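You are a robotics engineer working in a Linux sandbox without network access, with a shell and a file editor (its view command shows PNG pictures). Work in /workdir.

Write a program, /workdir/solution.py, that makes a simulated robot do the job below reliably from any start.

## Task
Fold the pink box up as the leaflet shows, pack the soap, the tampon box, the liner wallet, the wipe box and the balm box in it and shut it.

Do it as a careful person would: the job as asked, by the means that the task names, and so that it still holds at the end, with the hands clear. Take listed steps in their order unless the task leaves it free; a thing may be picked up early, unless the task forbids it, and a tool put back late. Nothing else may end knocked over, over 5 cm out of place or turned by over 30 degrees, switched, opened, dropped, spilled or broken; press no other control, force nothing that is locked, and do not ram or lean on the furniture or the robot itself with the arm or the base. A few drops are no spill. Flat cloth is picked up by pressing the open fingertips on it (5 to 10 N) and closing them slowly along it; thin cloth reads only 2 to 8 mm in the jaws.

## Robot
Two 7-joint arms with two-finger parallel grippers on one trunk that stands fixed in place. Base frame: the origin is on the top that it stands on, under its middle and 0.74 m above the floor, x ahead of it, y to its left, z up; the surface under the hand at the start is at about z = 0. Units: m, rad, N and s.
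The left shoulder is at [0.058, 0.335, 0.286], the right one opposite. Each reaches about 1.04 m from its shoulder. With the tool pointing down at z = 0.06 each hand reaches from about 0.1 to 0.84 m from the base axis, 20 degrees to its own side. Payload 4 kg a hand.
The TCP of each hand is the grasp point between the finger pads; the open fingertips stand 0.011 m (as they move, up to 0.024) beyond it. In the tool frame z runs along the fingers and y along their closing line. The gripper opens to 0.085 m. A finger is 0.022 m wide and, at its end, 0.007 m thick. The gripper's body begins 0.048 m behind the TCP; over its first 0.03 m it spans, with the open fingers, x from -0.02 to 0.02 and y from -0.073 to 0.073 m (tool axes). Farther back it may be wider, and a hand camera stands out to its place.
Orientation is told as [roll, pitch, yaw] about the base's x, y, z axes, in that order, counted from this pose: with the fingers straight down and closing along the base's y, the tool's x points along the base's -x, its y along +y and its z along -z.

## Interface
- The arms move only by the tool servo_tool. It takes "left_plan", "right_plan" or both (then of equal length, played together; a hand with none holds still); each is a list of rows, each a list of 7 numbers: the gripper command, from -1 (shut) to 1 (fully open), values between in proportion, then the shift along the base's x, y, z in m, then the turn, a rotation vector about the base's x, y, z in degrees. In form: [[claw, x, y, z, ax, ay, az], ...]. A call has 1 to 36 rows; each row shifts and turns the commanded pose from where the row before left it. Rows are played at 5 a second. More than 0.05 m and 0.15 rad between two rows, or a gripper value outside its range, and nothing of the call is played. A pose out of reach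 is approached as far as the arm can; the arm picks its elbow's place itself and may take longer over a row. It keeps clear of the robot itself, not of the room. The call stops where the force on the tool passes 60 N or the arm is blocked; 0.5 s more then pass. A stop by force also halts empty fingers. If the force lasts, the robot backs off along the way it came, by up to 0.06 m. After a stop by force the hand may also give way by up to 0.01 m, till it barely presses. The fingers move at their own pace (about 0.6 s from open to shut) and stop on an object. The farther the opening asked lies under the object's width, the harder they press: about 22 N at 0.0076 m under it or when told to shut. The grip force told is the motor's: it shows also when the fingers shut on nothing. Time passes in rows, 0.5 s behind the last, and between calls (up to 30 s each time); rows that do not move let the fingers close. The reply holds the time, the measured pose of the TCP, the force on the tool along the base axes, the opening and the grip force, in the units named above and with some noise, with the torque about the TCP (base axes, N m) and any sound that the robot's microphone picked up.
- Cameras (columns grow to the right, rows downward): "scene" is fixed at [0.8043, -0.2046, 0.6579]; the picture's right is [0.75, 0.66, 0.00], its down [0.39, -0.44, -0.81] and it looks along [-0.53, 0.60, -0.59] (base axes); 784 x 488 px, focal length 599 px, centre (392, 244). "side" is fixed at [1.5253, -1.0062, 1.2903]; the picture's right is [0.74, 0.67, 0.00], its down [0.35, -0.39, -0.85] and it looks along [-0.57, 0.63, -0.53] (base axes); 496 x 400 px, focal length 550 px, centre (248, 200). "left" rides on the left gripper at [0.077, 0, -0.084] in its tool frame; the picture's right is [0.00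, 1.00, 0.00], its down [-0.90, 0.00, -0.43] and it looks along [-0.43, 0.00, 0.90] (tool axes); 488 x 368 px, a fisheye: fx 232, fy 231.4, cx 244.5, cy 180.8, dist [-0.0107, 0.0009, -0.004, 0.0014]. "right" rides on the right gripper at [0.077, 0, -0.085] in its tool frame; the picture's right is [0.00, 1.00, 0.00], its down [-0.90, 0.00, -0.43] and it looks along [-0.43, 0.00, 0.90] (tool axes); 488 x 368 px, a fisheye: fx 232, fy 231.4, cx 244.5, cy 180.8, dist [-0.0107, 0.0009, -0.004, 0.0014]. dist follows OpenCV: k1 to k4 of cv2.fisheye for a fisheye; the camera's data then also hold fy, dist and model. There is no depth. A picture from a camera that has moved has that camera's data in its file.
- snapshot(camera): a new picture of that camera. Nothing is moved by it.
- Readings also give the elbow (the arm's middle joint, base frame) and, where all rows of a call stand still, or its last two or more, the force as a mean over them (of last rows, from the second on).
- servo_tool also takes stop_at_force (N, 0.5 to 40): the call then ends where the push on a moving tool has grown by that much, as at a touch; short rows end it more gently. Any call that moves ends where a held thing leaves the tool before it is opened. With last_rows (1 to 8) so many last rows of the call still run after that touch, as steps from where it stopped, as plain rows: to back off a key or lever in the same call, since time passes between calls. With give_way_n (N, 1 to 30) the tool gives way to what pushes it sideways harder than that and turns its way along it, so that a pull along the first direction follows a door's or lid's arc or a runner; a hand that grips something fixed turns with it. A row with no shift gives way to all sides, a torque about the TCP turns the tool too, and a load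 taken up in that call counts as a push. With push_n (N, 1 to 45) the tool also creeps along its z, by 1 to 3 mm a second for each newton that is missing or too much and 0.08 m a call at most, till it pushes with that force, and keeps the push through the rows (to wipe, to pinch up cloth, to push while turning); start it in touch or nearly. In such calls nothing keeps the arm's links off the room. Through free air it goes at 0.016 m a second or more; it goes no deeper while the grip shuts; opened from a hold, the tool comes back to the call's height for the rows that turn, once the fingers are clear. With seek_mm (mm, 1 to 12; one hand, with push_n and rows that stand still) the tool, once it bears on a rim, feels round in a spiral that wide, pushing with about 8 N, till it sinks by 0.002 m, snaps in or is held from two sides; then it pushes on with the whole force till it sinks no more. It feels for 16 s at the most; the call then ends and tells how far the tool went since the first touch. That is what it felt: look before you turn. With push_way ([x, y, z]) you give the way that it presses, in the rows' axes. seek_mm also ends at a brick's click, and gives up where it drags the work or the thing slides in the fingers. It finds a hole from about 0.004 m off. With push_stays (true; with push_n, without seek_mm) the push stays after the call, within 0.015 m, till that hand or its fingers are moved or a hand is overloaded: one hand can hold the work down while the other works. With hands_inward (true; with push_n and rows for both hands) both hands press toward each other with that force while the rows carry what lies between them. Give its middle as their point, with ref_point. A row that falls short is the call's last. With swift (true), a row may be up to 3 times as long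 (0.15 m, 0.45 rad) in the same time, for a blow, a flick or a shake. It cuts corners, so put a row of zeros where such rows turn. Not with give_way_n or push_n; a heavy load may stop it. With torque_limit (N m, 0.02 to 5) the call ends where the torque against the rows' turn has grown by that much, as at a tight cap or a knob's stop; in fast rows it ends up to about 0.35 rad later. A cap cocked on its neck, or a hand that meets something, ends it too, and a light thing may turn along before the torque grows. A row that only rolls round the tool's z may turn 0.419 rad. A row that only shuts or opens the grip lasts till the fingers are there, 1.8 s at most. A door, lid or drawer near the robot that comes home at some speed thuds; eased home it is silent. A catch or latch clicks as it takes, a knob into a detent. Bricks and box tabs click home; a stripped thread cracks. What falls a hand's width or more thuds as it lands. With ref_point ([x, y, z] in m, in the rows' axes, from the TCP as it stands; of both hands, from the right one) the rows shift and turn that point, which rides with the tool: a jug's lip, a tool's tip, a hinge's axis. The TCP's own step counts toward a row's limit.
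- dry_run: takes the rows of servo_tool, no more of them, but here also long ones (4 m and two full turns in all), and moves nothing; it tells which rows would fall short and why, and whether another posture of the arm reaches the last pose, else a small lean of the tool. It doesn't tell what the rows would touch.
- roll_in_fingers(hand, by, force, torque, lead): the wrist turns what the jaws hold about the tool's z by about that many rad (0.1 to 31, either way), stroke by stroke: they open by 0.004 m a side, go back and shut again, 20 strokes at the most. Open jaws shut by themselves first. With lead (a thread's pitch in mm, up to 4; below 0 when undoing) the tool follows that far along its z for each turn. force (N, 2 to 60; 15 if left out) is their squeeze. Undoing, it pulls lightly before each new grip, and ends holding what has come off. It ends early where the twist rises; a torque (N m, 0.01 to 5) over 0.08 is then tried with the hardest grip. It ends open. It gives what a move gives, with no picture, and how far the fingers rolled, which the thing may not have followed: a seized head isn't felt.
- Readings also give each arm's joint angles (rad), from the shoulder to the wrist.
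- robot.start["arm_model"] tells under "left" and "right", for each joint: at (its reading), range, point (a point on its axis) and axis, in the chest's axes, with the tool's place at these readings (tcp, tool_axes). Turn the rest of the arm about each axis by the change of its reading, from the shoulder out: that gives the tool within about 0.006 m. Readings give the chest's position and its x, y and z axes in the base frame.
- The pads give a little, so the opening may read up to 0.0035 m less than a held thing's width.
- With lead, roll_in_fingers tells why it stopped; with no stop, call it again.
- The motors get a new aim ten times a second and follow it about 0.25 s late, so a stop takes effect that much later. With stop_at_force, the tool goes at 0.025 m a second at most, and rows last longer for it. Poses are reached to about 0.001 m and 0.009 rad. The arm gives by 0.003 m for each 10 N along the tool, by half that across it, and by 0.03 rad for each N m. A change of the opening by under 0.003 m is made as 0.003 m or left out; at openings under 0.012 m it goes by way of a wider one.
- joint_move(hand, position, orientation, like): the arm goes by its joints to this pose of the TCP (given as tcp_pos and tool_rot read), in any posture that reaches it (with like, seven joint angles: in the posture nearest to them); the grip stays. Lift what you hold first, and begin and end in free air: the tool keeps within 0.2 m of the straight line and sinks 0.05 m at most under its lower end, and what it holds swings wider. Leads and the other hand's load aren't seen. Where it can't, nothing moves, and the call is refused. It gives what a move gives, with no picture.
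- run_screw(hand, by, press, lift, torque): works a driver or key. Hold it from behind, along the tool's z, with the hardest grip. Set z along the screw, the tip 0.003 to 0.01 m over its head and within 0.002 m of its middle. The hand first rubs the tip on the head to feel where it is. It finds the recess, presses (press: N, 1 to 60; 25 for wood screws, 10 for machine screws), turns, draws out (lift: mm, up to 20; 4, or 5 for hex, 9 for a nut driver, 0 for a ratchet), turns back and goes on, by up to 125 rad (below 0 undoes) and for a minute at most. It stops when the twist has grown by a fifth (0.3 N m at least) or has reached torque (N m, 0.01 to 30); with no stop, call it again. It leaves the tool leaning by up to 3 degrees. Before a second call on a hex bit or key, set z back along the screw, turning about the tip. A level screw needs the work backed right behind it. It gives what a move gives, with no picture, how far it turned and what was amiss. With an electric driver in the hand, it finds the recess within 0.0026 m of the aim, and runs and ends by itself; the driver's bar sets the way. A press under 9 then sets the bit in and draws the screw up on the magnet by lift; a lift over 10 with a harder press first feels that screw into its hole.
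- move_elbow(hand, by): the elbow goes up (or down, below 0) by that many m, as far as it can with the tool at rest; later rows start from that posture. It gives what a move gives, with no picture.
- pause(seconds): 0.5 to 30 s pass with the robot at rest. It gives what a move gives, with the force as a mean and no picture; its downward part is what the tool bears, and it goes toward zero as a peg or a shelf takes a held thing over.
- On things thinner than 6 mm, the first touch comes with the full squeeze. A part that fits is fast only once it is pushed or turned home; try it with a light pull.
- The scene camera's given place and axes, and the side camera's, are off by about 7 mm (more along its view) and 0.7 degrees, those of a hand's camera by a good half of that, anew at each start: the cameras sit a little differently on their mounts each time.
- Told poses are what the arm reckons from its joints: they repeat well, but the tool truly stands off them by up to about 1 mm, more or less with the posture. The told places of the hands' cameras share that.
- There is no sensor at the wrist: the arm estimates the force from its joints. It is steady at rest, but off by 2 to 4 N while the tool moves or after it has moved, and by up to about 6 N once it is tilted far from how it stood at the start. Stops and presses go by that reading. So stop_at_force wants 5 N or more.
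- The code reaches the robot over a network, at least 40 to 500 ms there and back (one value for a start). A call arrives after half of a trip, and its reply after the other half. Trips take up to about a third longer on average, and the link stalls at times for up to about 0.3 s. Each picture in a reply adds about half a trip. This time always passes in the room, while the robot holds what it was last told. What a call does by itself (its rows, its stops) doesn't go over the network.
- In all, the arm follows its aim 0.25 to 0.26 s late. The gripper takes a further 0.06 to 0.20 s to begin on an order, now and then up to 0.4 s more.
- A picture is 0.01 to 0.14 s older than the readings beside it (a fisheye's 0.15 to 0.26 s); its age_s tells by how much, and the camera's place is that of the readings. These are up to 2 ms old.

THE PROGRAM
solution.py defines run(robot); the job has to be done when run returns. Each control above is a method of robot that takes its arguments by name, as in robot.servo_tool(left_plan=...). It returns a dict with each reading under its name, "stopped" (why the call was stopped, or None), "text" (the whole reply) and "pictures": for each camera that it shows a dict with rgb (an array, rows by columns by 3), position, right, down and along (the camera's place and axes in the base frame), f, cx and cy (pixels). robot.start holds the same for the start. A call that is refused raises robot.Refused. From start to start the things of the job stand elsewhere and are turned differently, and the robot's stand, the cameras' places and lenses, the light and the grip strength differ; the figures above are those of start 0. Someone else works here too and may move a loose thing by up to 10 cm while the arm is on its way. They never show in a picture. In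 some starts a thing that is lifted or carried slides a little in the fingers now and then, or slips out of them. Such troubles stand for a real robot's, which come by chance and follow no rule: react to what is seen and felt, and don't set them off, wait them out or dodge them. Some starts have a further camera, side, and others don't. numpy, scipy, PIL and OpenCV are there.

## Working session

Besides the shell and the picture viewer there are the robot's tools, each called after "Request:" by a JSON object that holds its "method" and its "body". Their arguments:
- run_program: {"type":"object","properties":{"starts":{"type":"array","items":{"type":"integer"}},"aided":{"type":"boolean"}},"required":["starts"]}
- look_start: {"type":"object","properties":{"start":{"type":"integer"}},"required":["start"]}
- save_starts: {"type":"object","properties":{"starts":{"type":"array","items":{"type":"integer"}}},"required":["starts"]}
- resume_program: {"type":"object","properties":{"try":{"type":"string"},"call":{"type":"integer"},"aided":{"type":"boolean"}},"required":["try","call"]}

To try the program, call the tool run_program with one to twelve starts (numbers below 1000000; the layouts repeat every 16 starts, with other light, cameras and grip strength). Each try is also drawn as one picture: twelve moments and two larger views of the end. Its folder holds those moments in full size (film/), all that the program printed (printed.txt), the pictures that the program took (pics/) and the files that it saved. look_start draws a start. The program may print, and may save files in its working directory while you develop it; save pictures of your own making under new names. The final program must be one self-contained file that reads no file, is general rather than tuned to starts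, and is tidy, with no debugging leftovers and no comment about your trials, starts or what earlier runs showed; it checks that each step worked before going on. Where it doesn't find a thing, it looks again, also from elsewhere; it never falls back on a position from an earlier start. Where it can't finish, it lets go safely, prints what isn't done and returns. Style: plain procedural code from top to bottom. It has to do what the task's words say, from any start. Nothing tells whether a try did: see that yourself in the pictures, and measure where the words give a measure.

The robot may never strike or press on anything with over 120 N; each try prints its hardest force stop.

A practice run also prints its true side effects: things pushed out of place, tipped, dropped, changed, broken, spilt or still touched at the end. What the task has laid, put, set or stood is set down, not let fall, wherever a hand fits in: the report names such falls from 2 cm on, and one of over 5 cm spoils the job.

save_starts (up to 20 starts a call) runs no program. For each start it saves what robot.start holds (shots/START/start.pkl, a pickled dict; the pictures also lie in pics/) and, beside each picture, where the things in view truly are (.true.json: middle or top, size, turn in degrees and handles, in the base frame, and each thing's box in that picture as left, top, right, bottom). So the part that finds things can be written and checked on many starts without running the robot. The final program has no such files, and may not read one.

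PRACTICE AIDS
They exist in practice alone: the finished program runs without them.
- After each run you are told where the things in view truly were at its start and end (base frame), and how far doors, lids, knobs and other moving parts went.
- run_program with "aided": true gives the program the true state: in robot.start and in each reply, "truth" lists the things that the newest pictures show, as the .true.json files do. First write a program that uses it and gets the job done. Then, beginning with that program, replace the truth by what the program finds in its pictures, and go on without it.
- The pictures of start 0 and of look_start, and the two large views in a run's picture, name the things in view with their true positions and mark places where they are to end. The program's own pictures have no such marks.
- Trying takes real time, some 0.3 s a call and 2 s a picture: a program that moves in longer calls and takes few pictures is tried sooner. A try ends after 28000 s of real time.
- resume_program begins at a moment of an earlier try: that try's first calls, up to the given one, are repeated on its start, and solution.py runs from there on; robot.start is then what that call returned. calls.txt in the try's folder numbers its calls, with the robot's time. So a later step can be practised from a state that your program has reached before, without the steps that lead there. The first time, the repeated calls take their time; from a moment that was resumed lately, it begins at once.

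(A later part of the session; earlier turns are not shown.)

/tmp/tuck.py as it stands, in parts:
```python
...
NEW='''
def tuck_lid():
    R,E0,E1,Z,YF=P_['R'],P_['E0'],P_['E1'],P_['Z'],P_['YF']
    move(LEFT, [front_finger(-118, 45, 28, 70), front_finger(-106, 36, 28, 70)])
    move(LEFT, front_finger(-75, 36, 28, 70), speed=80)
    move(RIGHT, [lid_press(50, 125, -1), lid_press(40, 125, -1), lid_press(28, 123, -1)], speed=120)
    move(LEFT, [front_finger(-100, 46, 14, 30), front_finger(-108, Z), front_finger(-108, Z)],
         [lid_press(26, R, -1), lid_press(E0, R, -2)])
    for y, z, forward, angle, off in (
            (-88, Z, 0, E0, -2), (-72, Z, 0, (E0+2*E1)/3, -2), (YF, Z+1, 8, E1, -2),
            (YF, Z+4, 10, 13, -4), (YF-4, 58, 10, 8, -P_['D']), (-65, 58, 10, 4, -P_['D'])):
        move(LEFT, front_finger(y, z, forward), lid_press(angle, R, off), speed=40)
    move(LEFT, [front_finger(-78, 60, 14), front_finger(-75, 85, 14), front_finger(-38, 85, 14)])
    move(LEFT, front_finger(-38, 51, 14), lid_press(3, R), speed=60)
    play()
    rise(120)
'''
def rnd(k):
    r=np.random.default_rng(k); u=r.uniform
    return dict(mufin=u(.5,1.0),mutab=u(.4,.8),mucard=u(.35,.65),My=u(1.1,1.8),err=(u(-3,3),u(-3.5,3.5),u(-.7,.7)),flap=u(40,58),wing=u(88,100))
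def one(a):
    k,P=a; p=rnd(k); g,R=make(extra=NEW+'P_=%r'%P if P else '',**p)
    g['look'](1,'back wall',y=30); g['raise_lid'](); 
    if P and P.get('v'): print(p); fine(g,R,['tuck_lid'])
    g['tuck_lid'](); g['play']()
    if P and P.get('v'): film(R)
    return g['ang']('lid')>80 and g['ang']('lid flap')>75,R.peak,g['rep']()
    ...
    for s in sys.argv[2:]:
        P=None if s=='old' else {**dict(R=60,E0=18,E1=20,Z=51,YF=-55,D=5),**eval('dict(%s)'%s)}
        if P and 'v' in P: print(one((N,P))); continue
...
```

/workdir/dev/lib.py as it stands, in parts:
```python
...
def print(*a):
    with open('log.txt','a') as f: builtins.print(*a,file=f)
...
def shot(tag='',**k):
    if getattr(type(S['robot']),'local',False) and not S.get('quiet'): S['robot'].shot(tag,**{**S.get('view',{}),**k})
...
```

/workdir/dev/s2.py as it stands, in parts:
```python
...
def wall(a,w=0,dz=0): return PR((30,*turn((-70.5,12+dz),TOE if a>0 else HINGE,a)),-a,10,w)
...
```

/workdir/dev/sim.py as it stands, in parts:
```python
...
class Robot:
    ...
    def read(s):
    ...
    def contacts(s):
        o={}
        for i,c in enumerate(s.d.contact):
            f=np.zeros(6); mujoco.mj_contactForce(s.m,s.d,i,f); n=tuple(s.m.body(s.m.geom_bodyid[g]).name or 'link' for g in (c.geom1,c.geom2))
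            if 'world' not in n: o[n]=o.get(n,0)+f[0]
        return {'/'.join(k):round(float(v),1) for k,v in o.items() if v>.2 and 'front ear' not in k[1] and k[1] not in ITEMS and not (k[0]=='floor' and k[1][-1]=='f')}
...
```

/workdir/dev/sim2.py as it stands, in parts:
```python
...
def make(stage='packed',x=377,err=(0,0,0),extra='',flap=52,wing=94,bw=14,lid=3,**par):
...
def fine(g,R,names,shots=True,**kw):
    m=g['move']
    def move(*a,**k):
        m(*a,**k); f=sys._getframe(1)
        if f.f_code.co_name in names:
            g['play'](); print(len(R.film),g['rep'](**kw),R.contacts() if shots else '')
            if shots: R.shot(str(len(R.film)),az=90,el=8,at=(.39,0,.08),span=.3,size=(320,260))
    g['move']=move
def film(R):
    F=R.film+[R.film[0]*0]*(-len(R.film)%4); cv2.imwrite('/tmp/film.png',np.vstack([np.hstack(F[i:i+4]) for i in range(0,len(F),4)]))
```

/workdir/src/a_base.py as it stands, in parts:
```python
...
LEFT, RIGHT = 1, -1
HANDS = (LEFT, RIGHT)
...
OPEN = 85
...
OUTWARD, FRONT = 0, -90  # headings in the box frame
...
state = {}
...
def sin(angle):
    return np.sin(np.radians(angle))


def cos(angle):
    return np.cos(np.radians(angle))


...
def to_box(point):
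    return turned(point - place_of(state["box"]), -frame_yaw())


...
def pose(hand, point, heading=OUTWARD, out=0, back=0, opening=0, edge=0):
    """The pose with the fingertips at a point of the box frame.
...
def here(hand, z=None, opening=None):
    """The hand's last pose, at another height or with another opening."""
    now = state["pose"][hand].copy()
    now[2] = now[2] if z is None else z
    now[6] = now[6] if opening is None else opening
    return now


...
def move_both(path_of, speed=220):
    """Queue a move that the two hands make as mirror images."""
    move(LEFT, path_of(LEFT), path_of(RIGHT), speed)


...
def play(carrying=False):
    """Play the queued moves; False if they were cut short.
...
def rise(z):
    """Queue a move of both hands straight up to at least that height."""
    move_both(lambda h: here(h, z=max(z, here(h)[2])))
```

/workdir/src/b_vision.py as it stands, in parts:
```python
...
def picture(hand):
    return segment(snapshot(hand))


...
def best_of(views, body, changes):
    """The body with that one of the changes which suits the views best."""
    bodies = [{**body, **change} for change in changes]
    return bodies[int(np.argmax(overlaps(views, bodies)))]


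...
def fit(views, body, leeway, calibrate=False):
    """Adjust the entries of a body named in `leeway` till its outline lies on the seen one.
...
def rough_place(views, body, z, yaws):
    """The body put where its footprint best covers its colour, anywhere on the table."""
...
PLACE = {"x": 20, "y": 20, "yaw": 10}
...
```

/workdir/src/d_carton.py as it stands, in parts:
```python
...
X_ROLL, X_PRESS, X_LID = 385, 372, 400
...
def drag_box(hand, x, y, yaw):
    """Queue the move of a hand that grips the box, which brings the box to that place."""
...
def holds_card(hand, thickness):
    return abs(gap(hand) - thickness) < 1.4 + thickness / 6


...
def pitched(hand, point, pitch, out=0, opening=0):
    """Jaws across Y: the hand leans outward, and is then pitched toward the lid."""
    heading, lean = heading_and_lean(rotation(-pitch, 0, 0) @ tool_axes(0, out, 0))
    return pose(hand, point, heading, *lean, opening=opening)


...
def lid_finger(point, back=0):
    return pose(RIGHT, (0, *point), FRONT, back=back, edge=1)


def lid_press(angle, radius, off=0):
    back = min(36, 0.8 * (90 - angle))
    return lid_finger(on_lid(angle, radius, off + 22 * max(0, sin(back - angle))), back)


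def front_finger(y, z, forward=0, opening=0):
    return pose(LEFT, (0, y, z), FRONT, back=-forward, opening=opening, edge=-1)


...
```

View /tmp/f1.png

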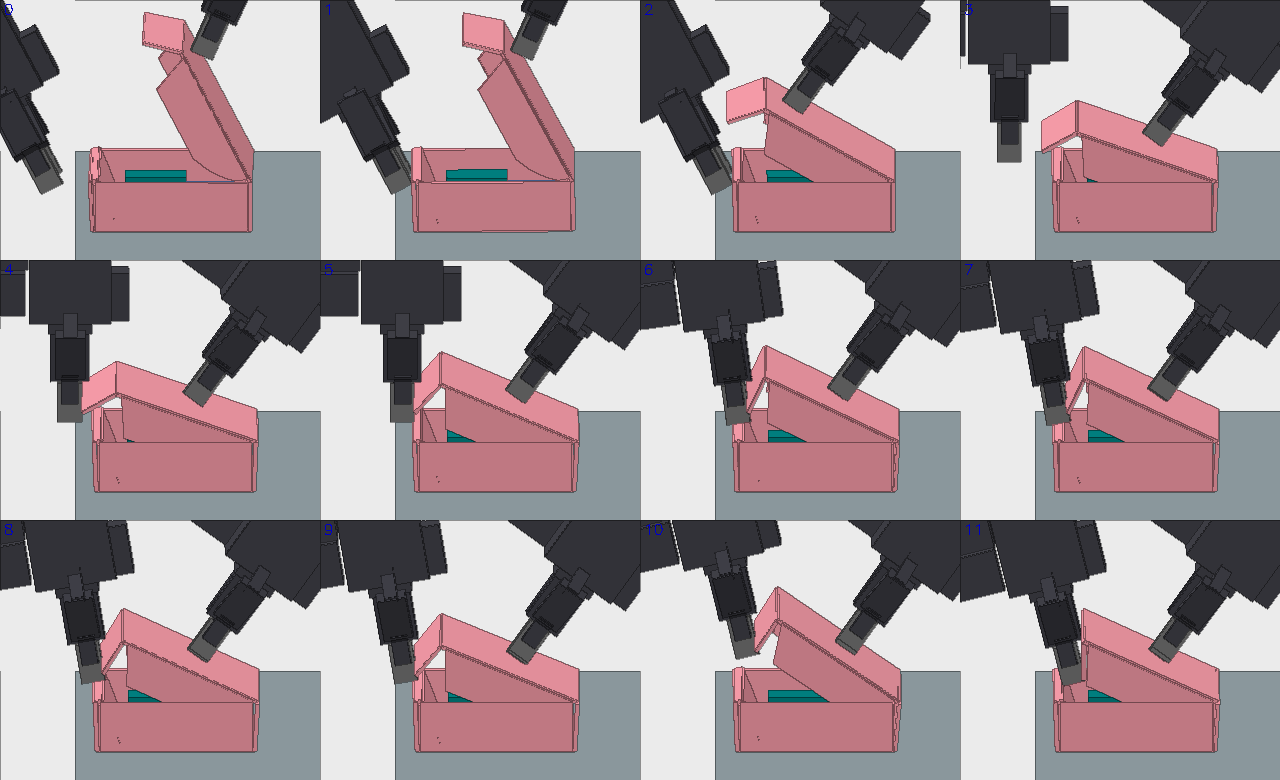

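```bash
cd /workdir; python3 - <<'E'
import re
s=open('/tmp/tuck.py').read()
a=s.index("NEW='''"); b=s.index("def rnd")
s=s[:a]+'''NEW="""
def tuck_lid():
    globals().update(P_)
    move(LEFT, [front_finger(-118, 45, 28, 70), front_finger(-106, 36, 28, 70)])
    move(LEFT, front_finger(-75, 36, 28, 70), speed=80)
    move(RIGHT, [lid_press(50, 125, -1), lid_press(40, 125, -1), lid_press(28, 123, -1)], speed=120)
    move(LEFT, [front_finger(-100, 46, 14, 30), front_finger(-104, 70, 8)],
         [lid_press(26, R, -1), lid_press(E0, R, -2)])
    move(LEFT, [front_finger(-104, 85, 8), front_finger(Y0-2, 85, 8)])
    for y, z, angle in ((Y0, Z, E0), (Y0+12, Z, (E0+E1)/2), (YF, Z, E1), (YF-2, ZF, E2), (YF-8, ZF+2, E3)):
        move(LEFT, front_finger(y, z, 8), lid_press(angle, R, -2), speed=40)
    move(LEFT, [front_finger(-82, 56, 14), front_finger(-80, 90, 14), front_finger(-38, 90, 14)])
    move(LEFT, front_finger(-38, 51, 14), lid_press(3, R), speed=60)
    play()
    rise(120)
"""
'''+s[b:]
s=s.replace("dict(R=60,E0=18,E1=20,Z=51,YF=-55,D=5)","dict(R=72,E0=18,E1=14,E2=7,E3=2,Y0=-80,Z=68,YF=-52,ZF=53)")
open('/tmp/tuck.py','w').write(s)
E
export OMP_NUM_THREADS=1; python3 /tmp/tuck.py 1 v=1 | cut -c1-70;  python3 /tmp/tuck.py 20 R=72
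```

```text
{'mufin': 0.7559108123501284, 'mutab': 0.7801854785303741, 'mucard': 0
0 box(1 -3 y-1 t0) l(1 -1 1) r(0 2 2) BW=90 LID=27 FL=49 {'back wall/l
1 box(1 -2 y0 t0) l(1 -6 1) r(0 2 1) BW=90 LID=28 FL=49 {'front wall/l
2 box(1 -1 y0 t0) l(1 -5 0) r(-1 4 4) BW=90 LID=60 FL=49 {'front wall/
3 box(1 -1 y0 t0) l(0 1 -1) r(0 -3 9) BW=88 LID=73 FL=49 {'lid/rightaf
4 box(1 -1 y0 t0) l(1 -1 -1) r(0 -2 8) BW=88 LID=73 FL=49 {'lid/righta
5 box(1 -1 y0 t0) l(0 -2 3) r(0 -1 3) BW=88 LID=75 FL=55 {'lid/rightaf
6 box(1 -1 y0 t0) l(0 -9 1) r(0 1 7) BW=88 LID=75 FL=69 {'back wall/le
7 box(1 0 y0 t0) l(1 -16 -1) r(0 5 14) BW=87 LID=74 FL=95 {'back wall/
8 box(1 1 y0 t0) l(0 -13 -1) r(0 6 15) BW=88 LID=80 FL=97 {'inner wall
9 box(1 1 y0 t0) l(0 -4 -3) r(0 7 24) BW=88 LID=80 FL=96 {'inner wall/
10 box(1 1 y0 t0) l(0 -2 -1) r(0 5 17) BW=88 LID=83 FL=96 {'inner wall
11 box(1 1 y0 t0) l(0 -3 5) r(0 1 1) BW=89 LID=91 FL=90 {'inner wall/l
(np.True_, array([ 15.43473969,  25.73793161,  96.86181678, 379.316857
R=72 ok 15 / 20 fail [2, 3, 6, 8, 11] peak [ 18.  27.  95. 381.] [ 80.  56. 105. 396.]
```

```bash
cd /workdir; export OMP_NUM_THREADS=1; sed -i 's/print(p); fine/print({k:np.round(v,2).tolist() for k,v in p.items()}); fine/' /tmp/tuck.py; for k in 2 3 6 8 11; do python3 /tmp/tuck.py $k v=1 | sed 's/ {.*//' | sed -n '1p;6,12p'; done
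```

```text
{'mufin': 0.63, 'mutab': 0.52, 'mucard': 0.59, 'My': 1.16, 'err': [0.6, 1.6, -0.44], 'flap': 40.99, 'wing': 91.3}
4 box(-1 0 y0 t0) l(0 -1 -1) r(0 -2 5) BW=88 LID=74 FL=38
5 box(-1 0 y0 t0) l(0 -2 2) r(0 -1 1) BW=88 LID=77 FL=48
6 box(-1 3 y0 t0) l(0 -5 2) r(0 1 2) BW=88 LID=78 FL=53
7 box(-1 11 y0 t0) l(0 -5 2) r(0 2 2) BW=88 LID=81 FL=49
8 box(-1 13 y0 t0) l(0 -3 7) r(0 2 2) BW=89 LID=86 FL=40
9 box(-1 13 y0 t0) l(0 1 0) r(0 2 11) BW=90 LID=86 FL=36
10 box(-1 12 y0 t0) l(0 -2 -1) r(0 2 10) BW=90 LID=85 FL=35
{'mufin': 0.54, 'mutab': 0.49, 'mucard': 0.59, 'My': 1.51, 'err': [-2.44, -0.47, -0.03], 'flap': 42.88, 'wing': 96.81}
4 box(1 -1 y0 t0) l(0 -1 -1) r(0 -1 7) BW=90 LID=71 FL=45
5 box(1 0 y0 t0) l(0 -2 3) r(0 -1 1) BW=89 LID=75 FL=53
6 box(1 0 y0 t0) l(0 -8 2) r(0 2 4) BW=88 LID=76 FL=63
7 box(1 10 y0 t0) l(0 -7 2) r(0 2 3) BW=88 LID=80 FL=55
8 box(1 12 y0 t0) l(0 -5 8) r(0 3 4) BW=89 LID=85 FL=44
9 box(1 12 y0 t0) l(0 1 1) r(0 3 13) BW=90 LID=85 FL=41
10 box(1 12 y0 t0) l(0 -2 -1) r(0 2 12) BW=90 LID=85 FL=40
{'mufin': 0.77, 'mutab': 0.54, 'mucard': 0.46, 'My': 1.36, 'err': [2.92, 0.93, 0.24], 'flap': 45.94, 'wing': 96.16}
4 box(0 0 y0 t0) l(0 -1 -1) r(0 -2 6) BW=88 LID=74 FL=38
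5 box(0 0 y0 t0) l(0 -3 3) r(0 -1 1) BW=88 LID=77 FL=47
6 box(0 3 y0 t0) l(0 -8 2) r(0 3 3) BW=88 LID=77 FL=55
7 box(0 12 y0 t0) l(0 -6 2) r(0 3 3) BW=88 LID=81 FL=47
8 box(0 13 y0 t0) l(0 -4 6) r(0 3 3) BW=89 LID=86 FL=41
9 box(0 13 y0 t0) l(0 1 0) r(0 3 11) BW=90 LID=85 FL=36
10 box(0 13 y0 t0) l(0 -2 -1) r(0 2 11) BW=90 LID=85 FL=34
{'mufin': 0.66, 'mutab': 0.79, 'mucard': 0.45, 'My': 1.65, 'err': [2.22, -0.76, -0.09], 'flap': 46.71, 'wing': 89.28}
4 box(1 -1 y0 t0) l(0 -1 -1) r(0 -2 7) BW=88 LID=74 FL=40
5 box(1 -1 y0 t0) l(0 -3 3) r(0 -1 1) BW=88 LID=76 FL=50
6 box(1 0 y0 t0) l(0 -10 2) r(0 2 4) BW=88 LID=76 FL=62
7 box(1 2 y0 t0) l(0 -18 1) r(0 7 10) BW=87 LID=76 FL=85
8 box(1 2 y0 t0) l(0 -16 21) r(0 10 21) BW=87 LID=77 FL=87
9 box(1 2 y0 t0) l(0 -7 10) r(0 12 32) BW=88 LID=77 FL=87
10 box(1 2 y0 t0) l(0 -2 -1) r(0 4 11) BW=90 LID=84 FL=42
{'mufin': 0.56, 'mutab': 0.6, 'mucard': 0.53, 'My': 1.12, 'err': [-2.11, 3.0, -0.6], 'flap': 42.34, 'wing': 99.38}
4 box(-3 -1 y0 t0) l(0 -1 -1) r(0 -1 5) BW=90 LID=72 FL=39
5 box(-3 -1 y0 t0) l(0 -2 2) r(0 -1 1) BW=88 LID=77 FL=47
6 box(-3 3 y0 t0) l(0 -5 2) r(0 1 2) BW=88 LID=78 FL=52
7 box(-3 11 y0 t0) l(0 -5 2) r(0 1 2) BW=88 LID=81 FL=50
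8 box(-3 12 y0 t0) l(0 -3 7) r(0 2 2) BW=89 LID=86 FL=39
9 box(-3 12 y0 t0) l(0 1 1) r(0 2 11) BW=90 LID=86 FL=36
10 box(-3 12 y0 t0) l(0 -2 -1) r(0 1 11) BW=90 LID=85 FL=35
```

```bash
cd /workdir; python3 - <<'E'
s=open('/tmp/tuck.py').read()
s=s.replace("""    move(LEFT, [front_finger(-100, 46, 14, 30), front_finger(-104, 70, 8)],
         [lid_press(26, R, -1), lid_press(E0, R, -2)])
    move(LEFT, [front_finger(-104, 85, 8), front_finger(Y0-2, 85, 8)])
""","""    move(LEFT, [front_finger(-100, 46, 14, 30), front_finger(-104, 56, 8)],
         [lid_press(26, R, -1), lid_press(E0, R, -2)])
    if PRE:
        move(LEFT, [front_finger(-104, 56),front_finger(-88, 56)], speed=80)
        move(LEFT, front_finger(PRE, 58, 8), lid_press(E0+2, R, -2), speed=60)
        move(LEFT, front_finger(-94, 56, 8), lid_press(E0, R, -2), speed=120)
    move(LEFT, [front_finger(-100, 85, 8), front_finger(Y0-2, 85, 8)])
""").replace("dict(R=72,","dict(PRE=0,R=72,").replace("YF=-52,ZF","YF=-49,ZF")
open('/tmp/tuck.py','w').write(s)
E
export OMP_NUM_THREADS=1; python3 /tmp/tuck.py 20 R=72 PRE=-52,Y0=-78 R=50 R=50,E0=16,E1=12,E2=5 E0=16,E1=13 PRE=-52,Y0=-78,R=55,E0=17,E1=13,E2=6 PRE=-48,Y0=-76,R=60,E0=17,E1=14,E2=6 
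```

```text
R=72 ok 16 / 20 fail [2, 3, 6, 11] peak [ 15.  28. 100. 382.] [ 32.  56. 111. 397.]
PRE=-52,Y0=-78 ok 17 / 20 fail [2, 6, 11] peak [ 15.  28. 101. 381.] [ 32.  56. 111. 396.]
R=50 ok 4 / 20 fail [1, 2, 3, 4, 5, 6, 7, 8, 9, 10, 11, 12, 13, 14, 16, 17] peak [ 27.  35. 115. 383.] [ 80.  58. 129. 396.]
R=50,E0=16,E1=12,E2=5 ok 12 / 20 fail [1, 2, 3, 4, 6, 8, 11, 14] peak [ 19.  25. 105. 382.] [ 79.  58. 127. 396.]
E0=16,E1=13 ok 13 / 20 fail [0, 2, 3, 6, 8, 11, 12] peak [ 16.  24.  94. 382.] [ 34.  56. 108. 396.]
PRE=-52,Y0=-78,R=55,E0=17,E1=13,E2=6 ok 17 / 20 fail [2, 6, 11] peak [ 14.  25. 103. 381.] [ 28.  57. 111. 396.]
PRE=-48,Y0=-76,R=60,E0=17,E1=14,E2=6 ok 18 / 20 fail [6, 11] peak [ 14.  26. 104. 381.] [ 27.  57. 112. 396.]
```

```bash
cd /workdir; export OMP_NUM_THREADS=1; for k in 6 11; do python3 /tmp/tuck.py $k PRE=-48,Y0=-76,R=60,E0=17,E1=14,E2=6,v=1 | sed 's/ {.*//' | sed -n '1p;4,14p'; done;  python3 /tmp/tuck.py 1 R=50,v=1 | sed 's/ {.*//' | sed -n '1p;6,14p'
```

```text
{'mufin': 0.77, 'mutab': 0.54, 'mucard': 0.46, 'My': 1.36, 'err': [2.92, 0.93, 0.24], 'flap': 45.94, 'wing': 96.16}
2 box(0 0 y0 t0) l(1 -4 1) r(0 2 3) BW=87 LID=65 FL=38
3 box(0 0 y0 t0) l(0 1 -1) r(0 -4 9) BW=88 LID=74 FL=38
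4 box(0 0 y0 t0) l(0 -4 -1) r(0 -2 8) BW=87 LID=74 FL=39
5 box(0 1 y0 t0) l(0 -12 -2) r(0 7 21) BW=86 LID=66 FL=97
6 box(0 1 y0 t0) l(0 2 1) r(0 0 8) BW=88 LID=74 FL=49
7 box(0 1 y0 t0) l(0 -1 -1) r(0 0 7) BW=88 LID=74 FL=48
8 box(0 1 y0 t0) l(0 -2 2) r(0 0 3) BW=88 LID=77 FL=52
9 box(0 2 y0 t0) l(0 -9 2) r(0 3 6) BW=88 LID=77 FL=66
10 box(0 4 y0 t0) l(0 -16 1) r(0 7 10) BW=87 LID=75 FL=92
11 box(0 5 y0 t0) l(0 -12 1) r(0 8 13) BW=88 LID=81 FL=97
12 box(0 5 y0 t0) l(0 -3 -3) r(0 9 19) BW=88 LID=81 FL=96
{'mufin': 0.56, 'mutab': 0.6, 'mucard': 0.53, 'My': 1.12, 'err': [-2.11, 3.0, -0.6], 'flap': 42.34, 'wing': 99.38}
2 box(-3 -1 y0 t0) l(0 -4 1) r(1 3 2) BW=90 LID=61 FL=39
3 box(-3 -1 y0 t0) l(0 1 -1) r(0 -2 7) BW=90 LID=72 FL=39
4 box(-3 -1 y0 t0) l(0 -4 -1) r(0 1 7) BW=88 LID=73 FL=42
5 box(-3 0 y0 t0) l(0 -10 -3) r(0 8 19) BW=86 LID=65 FL=101
6 box(-3 0 y0 t0) l(0 2 1) r(0 1 7) BW=88 LID=73 FL=53
7 box(-2 0 y0 t0) l(0 -1 -1) r(0 1 6) BW=89 LID=73 FL=52
8 box(-2 0 y0 t0) l(0 -2 2) r(0 1 2) BW=88 LID=77 FL=54
9 box(-2 0 y0 t0) l(0 -9 2) r(0 3 4) BW=88 LID=77 FL=70
10 box(-2 2 y0 t0) l(0 -15 1) r(0 7 8) BW=88 LID=76 FL=99
11 box(-2 3 y0 t0) l(0 -13 0) r(0 8 11) BW=88 LID=82 FL=100
12 box(-2 3 y0 t0) l(0 -5 -3) r(0 9 17) BW=89 LID=82 FL=97
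{'mufin': 0.76, 'mutab': 0.78, 'mucard': 0.39, 'My': 1.76, 'err': [-1.13, -0.54, 0.46], 'flap': 47.37, 'wing': 94.6}
4 box(1 -1 y0 t0) l(1 -4 -1) r(0 -2 14) BW=87 LID=70 FL=52
5 box(1 0 y0 t0) l(0 -4 2) r(0 -2 9) BW=87 LID=73 FL=62
6 box(1 0 y0 t0) l(0 -8 1) r(0 2 14) BW=87 LID=70 FL=78
7 box(1 0 y0 t0) l(1 -12 0) r(0 6 19) BW=86 LID=68 FL=104
8 box(1 1 y0 t0) l(0 -10 0) r(0 6 19) BW=87 LID=74 FL=106
9 box(1 1 y0 t0) l(0 -8 -4) r(0 8 25) BW=88 LID=73 FL=99
10 box(1 0 y0 t0) l(0 -15 -6) r(0 17 42) BW=87 LID=59 FL=111
11 box(1 1 y0 t0) l(0 -14 5) r(0 9 18) BW=87 LID=74 FL=123
(np.False_, array([ 16.0767252 ,  45.92501332, 124.45925088, 379.31685714]), 'box(1 5 y0 t5) l(0 -1 -1) r(0 2 -1) BW=77 LID=50 FL=68')
```

```bash
cd /workdir; export OMP_NUM_THREADS=1; for k in 6 11; do python3 /tmp/tuck.py $k PRE=-48,Y0=-76,R=60,E0=17,E1=14,E2=6,v=1 | sed -n '15,20p'; done; python3 - <<'E'
import sys; sys.path.insert(0,'/tmp')
from tuck import *
g,R=make(**rnd(6)); g['look'](1,'back wall',y=30); fine(g,R,['raise_lid']); g['raise_lid'](); film(R)
E
```

```text
13 box(0 4 y0 t0) l(0 -2 -1) r(0 7 18) BW=89 LID=82 FL=95 {'inner wall/lid flap': 7.9, 'lid/rightaf': 8.8, 'lid/rightbf': 8.8, 'left lid wing/left back ear': 0.7, 'right lid wing/right back ear': 0.7}
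14 box(0 5 y0 t0) l(0 -3 4) r(0 1 1) BW=89 LID=91 FL=88 {'inner wall/lid flap': 5.3, 'back wall/left back ear': 0.2, 'back wall/right back ear': 0.2, 'lid/left back ear': 0.6, 'lid/right back ear': 0.6, 'lid/leftaf': 1.8, 'lid/leftbf': 1.8, 'left lid wing/left back ear': 3.9, 'right lid wing/right back ear': 3.9}
(np.True_, array([ 15.73732758,  22.4197793 ,  97.39576906, 383.85855784]), 'box(0 5 y0 t0) l(0 -1 -1) r(0 0 -1) BW=89 LID=91 FL=87')
13 box(-2 3 y0 t0) l(0 -2 -1) r(0 6 15) BW=89 LID=82 FL=96 {'inner wall/lid flap': 5.8, 'lid/rightaf': 7.4, 'lid/rightbf': 7.5}
14 box(-2 3 y0 t0) l(0 -3 4) r(0 1 1) BW=89 LID=91 FL=89 {'inner wall/lid flap': 3.9, 'lid/left back ear': 1.2, 'lid/right back ear': 1.2, 'lid/leftaf': 1.7, 'lid/leftbf': 1.6, 'left lid wing/left back ear': 3.1, 'right lid wing/right back ear': 3.1}
(np.True_, array([ 15.21211273,  21.11495575, 100.84001814, 378.67952359]), 'box(-2 3 y0 t0) l(0 -1 -1) r(0 0 -1) BW=89 LID=91 FL=88')
0 box(-1 3 y0 t0) l(-1 1 1) r(-2 -2 0) BW=12 LID=2 FL=46 {}
1 box(-1 3 y0 t0) l(-1 1 1) r(-1 -1 1) BW=12 LID=2 FL=46 {}
2 box(-1 3 y0 t0) l(0 1 3) r(0 1 1) BW=10 LID=1 FL=46 {'leftbf/inner wall': 1.7}
3 box(0 1 y-1 t0) l(1 -2 1) r(-1 5 2) BW=4 LID=0 FL=67 {'front wall/leftaf': 26.3, 'leftbf/inner wall': 24.3, 'link/lid flap': 2.6, 'rightaf/lid flap': 1.8, 'rightbf/lid flap': 2.3}
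4 box(-1 -1 y0 t0) l(1 -3 1) r(-1 4 0) BW=58 LID=41 FL=35 {'front wall/leftaf': 28.2, 'leftbf/inner wall': 25.0, 'lid/rightaf': 0.5, 'lid/rightbf': 1.7}
5 box(-1 -1 y0 t0) l(1 -2 1) r(-1 3 2) BW=76 LID=46 FL=36 {'front wall/leftaf': 25.5, 'leftbf/inner wall': 24.2, 'lid/rightaf': 0.2, 'lid/rightbf': 1.7}
6 box(-1 -3 y0 t0) l(1 1 -1) r(0 2 2) BW=77 LID=45 FL=37 {'lid/rightaf': 1.1, 'lid/rightbf': 0.8}
```

```bash
cd /workdir; python3 - <<'E'
s=open('/tmp/tuck.py').read()
s=s.replace("""        move(LEFT, front_finger(y, z, 8), lid_press(angle, R, -2), speed=40)
""","""        move(LEFT, [front_finger(y, z, 8)] * 3, lid_press(angle, R, -2), speed=40)
""").replace("-104","-108")
s=s.replace("dict(PRE=0,R=72,E0=18,E1=14,E2=7,E3=2,Y0=-80,Z=68,YF=-49,ZF=53)","dict(PRE=-48,R=60,E0=17,E1=13,E2=5,E3=-3,Y0=-77,Z=69,YF=-48,ZF=53)")
s=s.replace("flap=u(40,58)","flap=u(35,58)")
open('/tmp/tuck.py','w').write(s)
E
export OMP_NUM_THREADS=1; python3 /tmp/tuck.py 40 R=60 R=54,E0=16,E1=12,E2=3,E3=-6 R=68,E1=14,E2=6,E3=-1 Z=71,Y0=-76 PRE=-54,Y0=-78 
```

```text
R=60 ok 33 / 40 fail [3, 6, 11, 24, 26, 30, 37] peak [ 16.  34. 102. 381.] [ 36.  57. 113. 394.]
R=54,E0=16,E1=12,E2=3,E3=-6 ok 30 / 40 fail [2, 3, 6, 11, 12, 24, 26, 29, 30, 37] peak [ 17.  35. 102. 381.] [ 37.  57. 113. 394.]
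R=68,E1=14,E2=6,E3=-1 ok 27 / 40 fail [2, 3, 6, 8, 11, 24, 26, 27, 29, 30, 31, 37, 39] peak [ 21.  33. 100. 381.] [ 78.  56. 113. 394.]
Z=71,Y0=-76 ok 26 / 40 fail [2, 3, 6, 8, 11, 12, 24, 26, 27, 29, 30, 31, 37, 39] peak [ 20.  33.  99. 381.] [ 79.  57. 112. 394.]
PRE=-54,Y0=-78 ok 28 / 40 fail [2, 3, 6, 11, 12, 24, 26, 27, 30, 31, 37, 39] peak [ 16.  33.  98. 381.] [ 34.  57. 113. 394.]
```

```bash
cd /workdir; cat >> dev/sim2.py <<'E'
def trace(g,R,every=1.0,shots=True,az=90,el=8,at=(.39,0,.08),span=.3,**kw):
    st=R.step; T=[R.d.time]
    def step(n):
        st(n)
        if R.d.time>T[0]:
            T[0]+=every; print(len(R.film),g['rep'](**kw),R.contacts() if shots==2 else ''); R.shot(str(len(R.film)),az=az,el=el,at=at,span=span,size=(320,260)) if shots else R.film.append(0)
    R.step=step
E
sed -i "s/fine(g,R,\['tuck_lid'\])/trace(g,R,1.2)/" /tmp/tuck.py; export OMP_NUM_THREADS=1; python3 /tmp/tuck.py 6 v=1
```

```text
{'mufin': 0.77, 'mutab': 0.54, 'mucard': 0.46, 'My': 1.36, 'err': [2.92, 0.93, 0.24], 'flap': 42.59, 'wing': 96.16}
0 box(0 -4 y-1 t0) l(2 1 0) r(-1 2 2) BW=75 LID=48 FL=36 
1 box(0 -4 y-1 t0) l(6 1 5) r(0 2 1) BW=75 LID=47 FL=36 
2 box(0 -4 y-1 t0) l(1 -16 1) r(0 3 3) BW=75 LID=47 FL=37 
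3 box(0 0 y0 t0) l(1 12 -12) r(0 -27 21) BW=87 LID=68 FL=37 
4 box(0 0 y0 t0) l(1 -19 -1) r(0 1 15) BW=87 LID=70 FL=60 
5 box(0 0 y0 t0) l(0 -18 -4) r(0 0 8) BW=88 LID=74 FL=44 
6 box(0 1 y0 t0) l(0 -10 2) r(0 0 5) BW=88 LID=77 FL=51 
7 box(0 3 y0 t0) l(0 -15 2) r(0 4 6) BW=88 LID=77 FL=60 
8 box(0 7 y0 t0) l(0 -16 23) r(0 12 17) BW=88 LID=78 FL=79 
9 box(0 7 y0 t0) l(0 -11 20) r(0 15 34) BW=88 LID=78 FL=74 
10 box(0 7 y0 t0) l(0 -1 12) r(0 5 6) BW=91 LID=85 FL=37 
11 box(0 7 y0 t0) l(0 0 -4) r(0 1 -4) BW=86 LID=63 FL=38 
(np.False_, array([ 35.84388607,  37.56073248,  89.19285391, 383.86735396]), 'box(0 7 y0 t0) l(0 0 -1) r(0 0 -1) BW=86 LID=63 FL=38')
```

View /tmp/film.png

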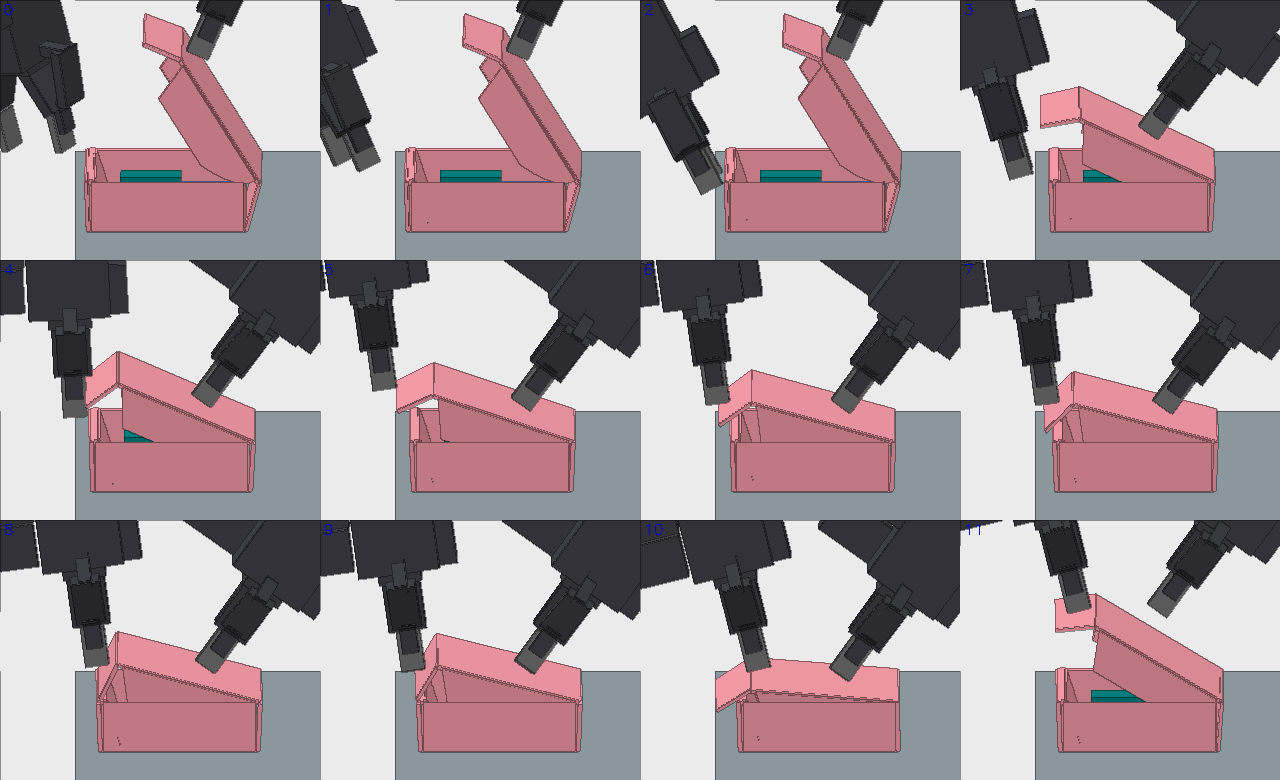

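```bash
cd /workdir; sed -i 's/move(LEFT, front_finger(PRE, 58, 8), lid/move(LEFT, [front_finger(PRE, 58, 8)] * 4, lid/' /tmp/tuck.py
export OMP_NUM_THREADS=1; python3 /tmp/tuck.py 40 R=60 Z=66,Y0=-79,E1=14,E2=7  R=52,E0=17,E1=13,E2=4,E3=-6 Y0=-80,Z=69,E0=18,E1=14,E2=6 PRE=-44,Z=67
```

```text
R=60 ok 37 / 40 fail [3, 26, 30] peak [ 18.  34. 105. 381.] [ 78.  57. 113. 394.]
Z=66,Y0=-79,E1=14,E2=7 ok 40 / 40 fail [] peak [ 13.  35. 108. 381.] [ 17.  57. 114. 394.]
R=52,E0=17,E1=13,E2=4,E3=-6 ok 38 / 40 fail [8, 21] peak [ 13.  36. 108. 381.] [ 19.  58. 127. 394.]
Y0=-80,Z=69,E0=18,E1=14,E2=6 ok 39 / 40 fail [3] peak [ 14.  35. 107. 381.] [ 27.  57. 114. 394.]
PRE=-44,Z=67 ok 40 / 40 fail [] peak [ 14.  35. 108. 381.] [ 17.  57. 113. 394.]
```

```bash
cd /workdir; sed -i 's/dict(PRE=-48,R=60,E0=17,E1=13,E2=5,E3=-3,Y0=-77,Z=69,YF=-48,ZF=53)/dict(PRE=-47,R=60,E0=17,E1=14,E2=6,E3=-1,Y0=-79,Z=67,YF=-49,ZF=53)/' /tmp/tuck.py
export OMP_NUM_THREADS=1; python3 /tmp/tuck.py 80 R=60 YF=-52;  python3 - <<'E'
import sys; sys.path.insert(0,'/tmp')
from tuck import *
for k in range(12):
    p=rnd(k); g,R=make(**p); g['look'](1,'back wall',y=30); R.peak*=0; g['raise_lid'](); print(k,R.peak.round(),g['rep'](),'flap0 %.0f mu %.2f'%(p['flap'],p['mufin']))
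E
```

```text
R=60 ok 75 / 80 fail [43, 52, 60, 65, 72] peak [ 14.  31. 104. 384.] [ 77.  57. 112. 534.]
YF=-52 ok 71 / 80 fail [26, 30, 43, 44, 52, 60, 65, 72, 73] peak [ 15.  31. 101. 384.] [ 79.  57. 110. 534.]
0 [  6.   9.  89. 381.] box(-2 -2 y-1 t0) l(1 1 -1) r(0 2 1) BW=90 LID=28 FL=56 flap0 52 mu 0.82
1 [ 15.  11.  85. 379.] box(1 -3 y-1 t0) l(1 1 -1) r(0 2 2) BW=90 LID=28 FL=47 flap0 44 mu 0.76
2 [  8.  13.  78. 381.] box(-1 -3 y0 t0) l(1 1 -1) r(1 2 1) BW=74 LID=48 FL=36 flap0 36 mu 0.63
3 [  8.  14.  77. 379.] box(1 -5 y0 t0) l(1 1 -1) r(0 2 2) BW=82 LID=38 FL=39 flap0 39 mu 0.54
4 [ 12.  14.  80. 380.] box(1 -2 y0 t0) l(1 1 -1) r(-1 2 1) BW=72 LID=51 FL=34 flap0 39 mu 0.97
5 [ 11.  14.  77. 377.] box(1 -3 y0 t0) l(1 1 -1) r(0 2 1) BW=73 LID=50 FL=34 flap0 36 mu 0.90
6 [  8.  14.  81. 384.] box(0 -4 y-1 t0) l(1 1 -1) r(-1 2 2) BW=75 LID=48 FL=36 flap0 43 mu 0.77
7 [  6.   8.  84. 379.] box(-2 -3 y0 t0) l(1 1 -1) r(1 2 1) BW=90 LID=28 FL=58 flap0 54 mu 0.81
8 [ 12.  16.  80. 382.] box(2 -3 y0 t0) l(1 1 -1) r(0 2 2) BW=82 LID=39 FL=40 flap0 44 mu 0.66
9 [  8.  13.  81. 394.] box(-2 -16 y0 t0) l(1 1 -1) r(0 2 3) BW=88 LID=26 FL=59 flap0 56 mu 0.94
10 [  6.   7.  87. 379.] box(3 -2 y-1 t0) l(1 1 -1) r(0 2 1) BW=90 LID=28 FL=58 flap0 54 mu 0.98
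11 [  7.  13.  78. 378.] box(-3 -4 y0 t0) l(1 1 -1) r(1 2 1) BW=79 LID=42 FL=37 flap0 38 mu 0.56
```

```bash
cd /workdir; python3 - <<'E'
s=open('src/d_carton.py').read()
a=s.index("def front_finger")
s=s[:a]+'''def behind_lid(*angles):
    """The right fingers under the lid's far end, as it swings up about the floor's back edge."""
    return [lid_finger((74 + 184 * cos(angle), 184 * sin(angle) - 26 + angle / 8))
            for angle in angles]


def front_finger(y, z, forward=8, opening=0):
    return pose(LEFT, (0, y, z), FRONT, back=-forward, opening=opening, edge=-1)


def raise_lid():
    """The left hand holds the front wall while the right one pushes the lid up."""
    def jaws(z, opening):
        return pitched(LEFT, (55, -70.5, z), 0, 22, opening)

    move(LEFT, jaws(110, 28), lid_finger((280, 150)))
    move(LEFT, jaws(55, 28), lid_finger((280, 90)))
    move(LEFT, jaws(14, 28), lid_finger((278, 30)), speed=120)
    move(LEFT, [jaws(14, 0)] * 4, lid_finger((268, 8)))
    if play() and holds_card(LEFT, 9.5):
        move(RIGHT, behind_lid(*range(10, 91, 10)), speed=170)
        move(RIGHT, [lid_press(angle, 124) for angle in (80, 70, 60, 60, 60, 75)], speed=150)
        move(RIGHT, behind_lid(90, 75, 60, 45))
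        drag_box(LEFT, X_PRESS, 0, 90)
    move(LEFT, [here(LEFT, opening=28)] * 3)
    move(LEFT, jaws(70, 28), here(RIGHT, z=110))


def tuck_lid():
    """Bring the lid down, and guide its flap inside the front wall.

    The left hand first keeps the box from sliding away. It then bends the flap
    in once by its edge, presses on its face, and goes down with it behind the wall.
    """
    move(LEFT, [pose(LEFT, (90, -130, 80), -40, 10, -14, 60), front_finger(-118, 45, 28, 70)],
         [lid_finger((205, 120)) - (0, 170, 0, 0, 0, 0, 0)] + behind_lid(45))
    move(LEFT, [front_finger(-100, 36, 28, 70), front_finger(-76, 36, 28, 70)], speed=100)
    move(RIGHT, behind_lid(60, 70, 80, 90) + [lid_press(angle, 124) for angle in (80, 70, 60)],
         speed=170)
    move(RIGHT, [lid_press(angle, 124, -1) for angle in (50, 40, 28, 28)], speed=120)
    move(LEFT, [front_finger(-100, 46, 14, 30)] + [front_finger(-108, 56, 0)] * 2,
         [lid_press(26, 60, -1), lid_press(17, 60, -2)])
    move(LEFT, front_finger(-88, 56, 0), speed=100)
    move(LEFT, [front_finger(-47, 58)] * 4, lid_press(19, 60, -2), speed=60)
    move(LEFT, front_finger(-94, 56), lid_press(17, 60, -2), speed=120)
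    move(LEFT, [front_finger(-100, 85), front_finger(-81, 85)])
    for y, z, angle in ((-79, 67, 17), (-67, 67, 15.5), (-49, 67, 14), (-51, 53, 6), (-57, 55, -1)):
        move(LEFT, [front_finger(y, z)] * 3, lid_press(angle, 60, -2), speed=40)
    move(LEFT, [front_finger(-82, 56, 14), front_finger(-80, 90, 14), front_finger(-38, 90, 14)])
    move(LEFT, [front_finger(-38, 51.5, 14)] * 3, lid_press(3, 60), speed=60)
    move(LEFT, [front_finger(-40, 64, 14), front_finger(-125, 70, 14)])
    move(RIGHT, [lid_press(45, 70, 5), lid_press(90, 80, 30)] + behind_lid(45),
         pose(LEFT, (90, -130, 80), -40))
    play()


def lid_rise():
    """By what angle the lid stands open, as the two hands see it from the sides."""
    for attempt in range(3):
        move_both(lambda h: [pose(h, (190, to_box(here(h)[:2])[1], 130), -45),
                             pose(h, (170, 10, 150 + 30 * attempt), opening=OPEN)])
        views = [picture(hand) for hand in HANDS]
        shapes = [{"back wall": back, "lid": lid, "flap": 90 if lid == 90 else 52}
                  for back in (14, 35, 50, 65, 78, 89) for lid in range(0, back + 12, 10)]
        box = state["box"]
        for _ in range(2):
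            box = fit(views, best_of(views, box, shapes), {**PLACE, "back wall": 5, "lid": 8})
        if box["match"] > 0.85:
            state["box"] = box
            return 180 - box["back wall"] - box["lid"]
        state["box"] = rough_place(views, box, 25, box["yaw"] + np.arange(-48, 49, 6))
    raise RuntimeError("the box is not to be seen in the shape that it should have")


def shut_lid():
    """Step 8: the lid shut, with its wings and flap inside the walls."""
    for _ in range(7):
        angle = lid_rise()
        if angle < 5:
            return
        if angle > 130:
            raise_lid()
        else:
            tuck_lid()
    raise RuntimeError("the lid does not stay shut")


'''
open('src/d_carton.py','w').write(s)
s=open('/tmp/tuck.py').read()
a=s.index('NEW="""'); b=s.index("def rnd")
s=s[:a]+s[b:]
s=s.replace("g,R=make(extra=NEW+'P_=%r'%P if P else '',**p)","g,R=make(x=398,**p)")
s=s.replace("g['look'](1,'back wall',y=30); g['raise_lid'](); ","g['look'](1,'back wall',y=30); R.peak*=0; g['raise_lid'](); g['play'](); g['locate'](0,()); g['move_both'](lambda h: [g['pose'](h, (190, g['to_box'](g['here'](h)[:2])[1], 130), -45),g['pose'](h, (170, 10, 150), opening=85)])")
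s=s.replace("flap=u(35,58)","flap=u(42,58)").replace("trace(g,R,1.2)","trace(g,R,1.4)")
open('/tmp/tuck.py','w').write(s)
E
export OMP_NUM_THREADS=1; python3 /tmp/tuck.py 80 old; python3 /tmp/tuck.py 0 v=1
```

```text
old ok 34 / 80 fail [1, 2, 3, 4, 5, 6, 8, 10, 11, 12, 13, 21, 23, 24, 26, 27, 28, 29, 30, 31, 32, 34, 37, 39, 40, 43, 44, 47, 48, 52, 53, 54, 55, 58, 63, 65, 67, 68, 70, 71, 72, 73, 76, 77, 78, 79] peak [ 18.  24.  96. 408.] [ 34. 104. 109. 560.]
{'mufin': 0.82, 'mutab': 0.51, 'mucard': 0.36, 'My': 1.11, 'err': [1.88, 2.89, 0.15], 'flap': 53.67, 'wing': 94.52}
0 box(-3 2 y0 t8) l(-2 -2 -3) r(4 4 3) BW=47 LID=14 FL=67 
1 box(-3 -3 y3 t0) l(-19 -1 -9) r(29 1 -4) BW=43 LID=6 FL=61 
2 box(-3 -3 y3 t0) l(5 -13 2) r(-5 38 2) BW=42 LID=6 FL=60 
3 box(-3 -3 y3 t0) l(9 16 7) r(1 -23 3) BW=41 LID=5 FL=59 
4 box(-3 -3 y3 t0) l(13 1 6) r(-23 -1 2) BW=41 LID=5 FL=58 
5 box(-3 -3 y3 t0) l(3 -9 6) r(-5 1 1) BW=40 LID=5 FL=59 
6 box(-3 1 y3 t0) l(0 -3 1) r(-1 23 -18) BW=50 LID=8 FL=59 
7 box(-6 3 y4 t1) l(0 -1 0) r(1 22 19) BW=90 LID=34 FL=58 
8 box(-5 3 y4 t0) l(0 3 -8) r(1 -2 11) BW=88 LID=74 FL=58 
9 box(-5 3 y4 t0) l(-2 -10 -2) r(0 2 14) BW=87 LID=71 FL=107 
10 box(-5 3 y4 t0) l(0 -4 6) r(0 0 6) BW=88 LID=76 FL=63 
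11 box(-5 3 y4 t0) l(0 -6 1) r(0 1 6) BW=88 LID=76 FL=62 
12 box(-5 3 y4 t0) l(0 -12 0) r(0 4 11) BW=88 LID=76 FL=101 
13 box(-5 4 y4 t0) l(0 -3 -4) r(0 7 20) BW=89 LID=83 FL=98 
14 box(-5 4 y4 t0) l(0 -1 12) r(0 2 -1) BW=89 LID=90 FL=93 
15 box(-5 4 y4 t0) l(-11 9 -3) r(0 -2 -5) BW=89 LID=91 FL=92 
16 box(-5 4 y4 t0) l(-14 -2 -3) r(0 -3 -6) BW=89 LID=91 FL=91 
17 box(-5 4 y4 t0) l(-1 0 0) r(1 -15 -8) BW=89 LID=90 FL=91 
(np.True_, array([ 16.29246708,  24.13398812, 108.51883522, 399.903509  ]), 'box(-5 4 y4 t0) l(0 0 0) r(1 -2 1) BW=89 LID=90 FL=92')
```

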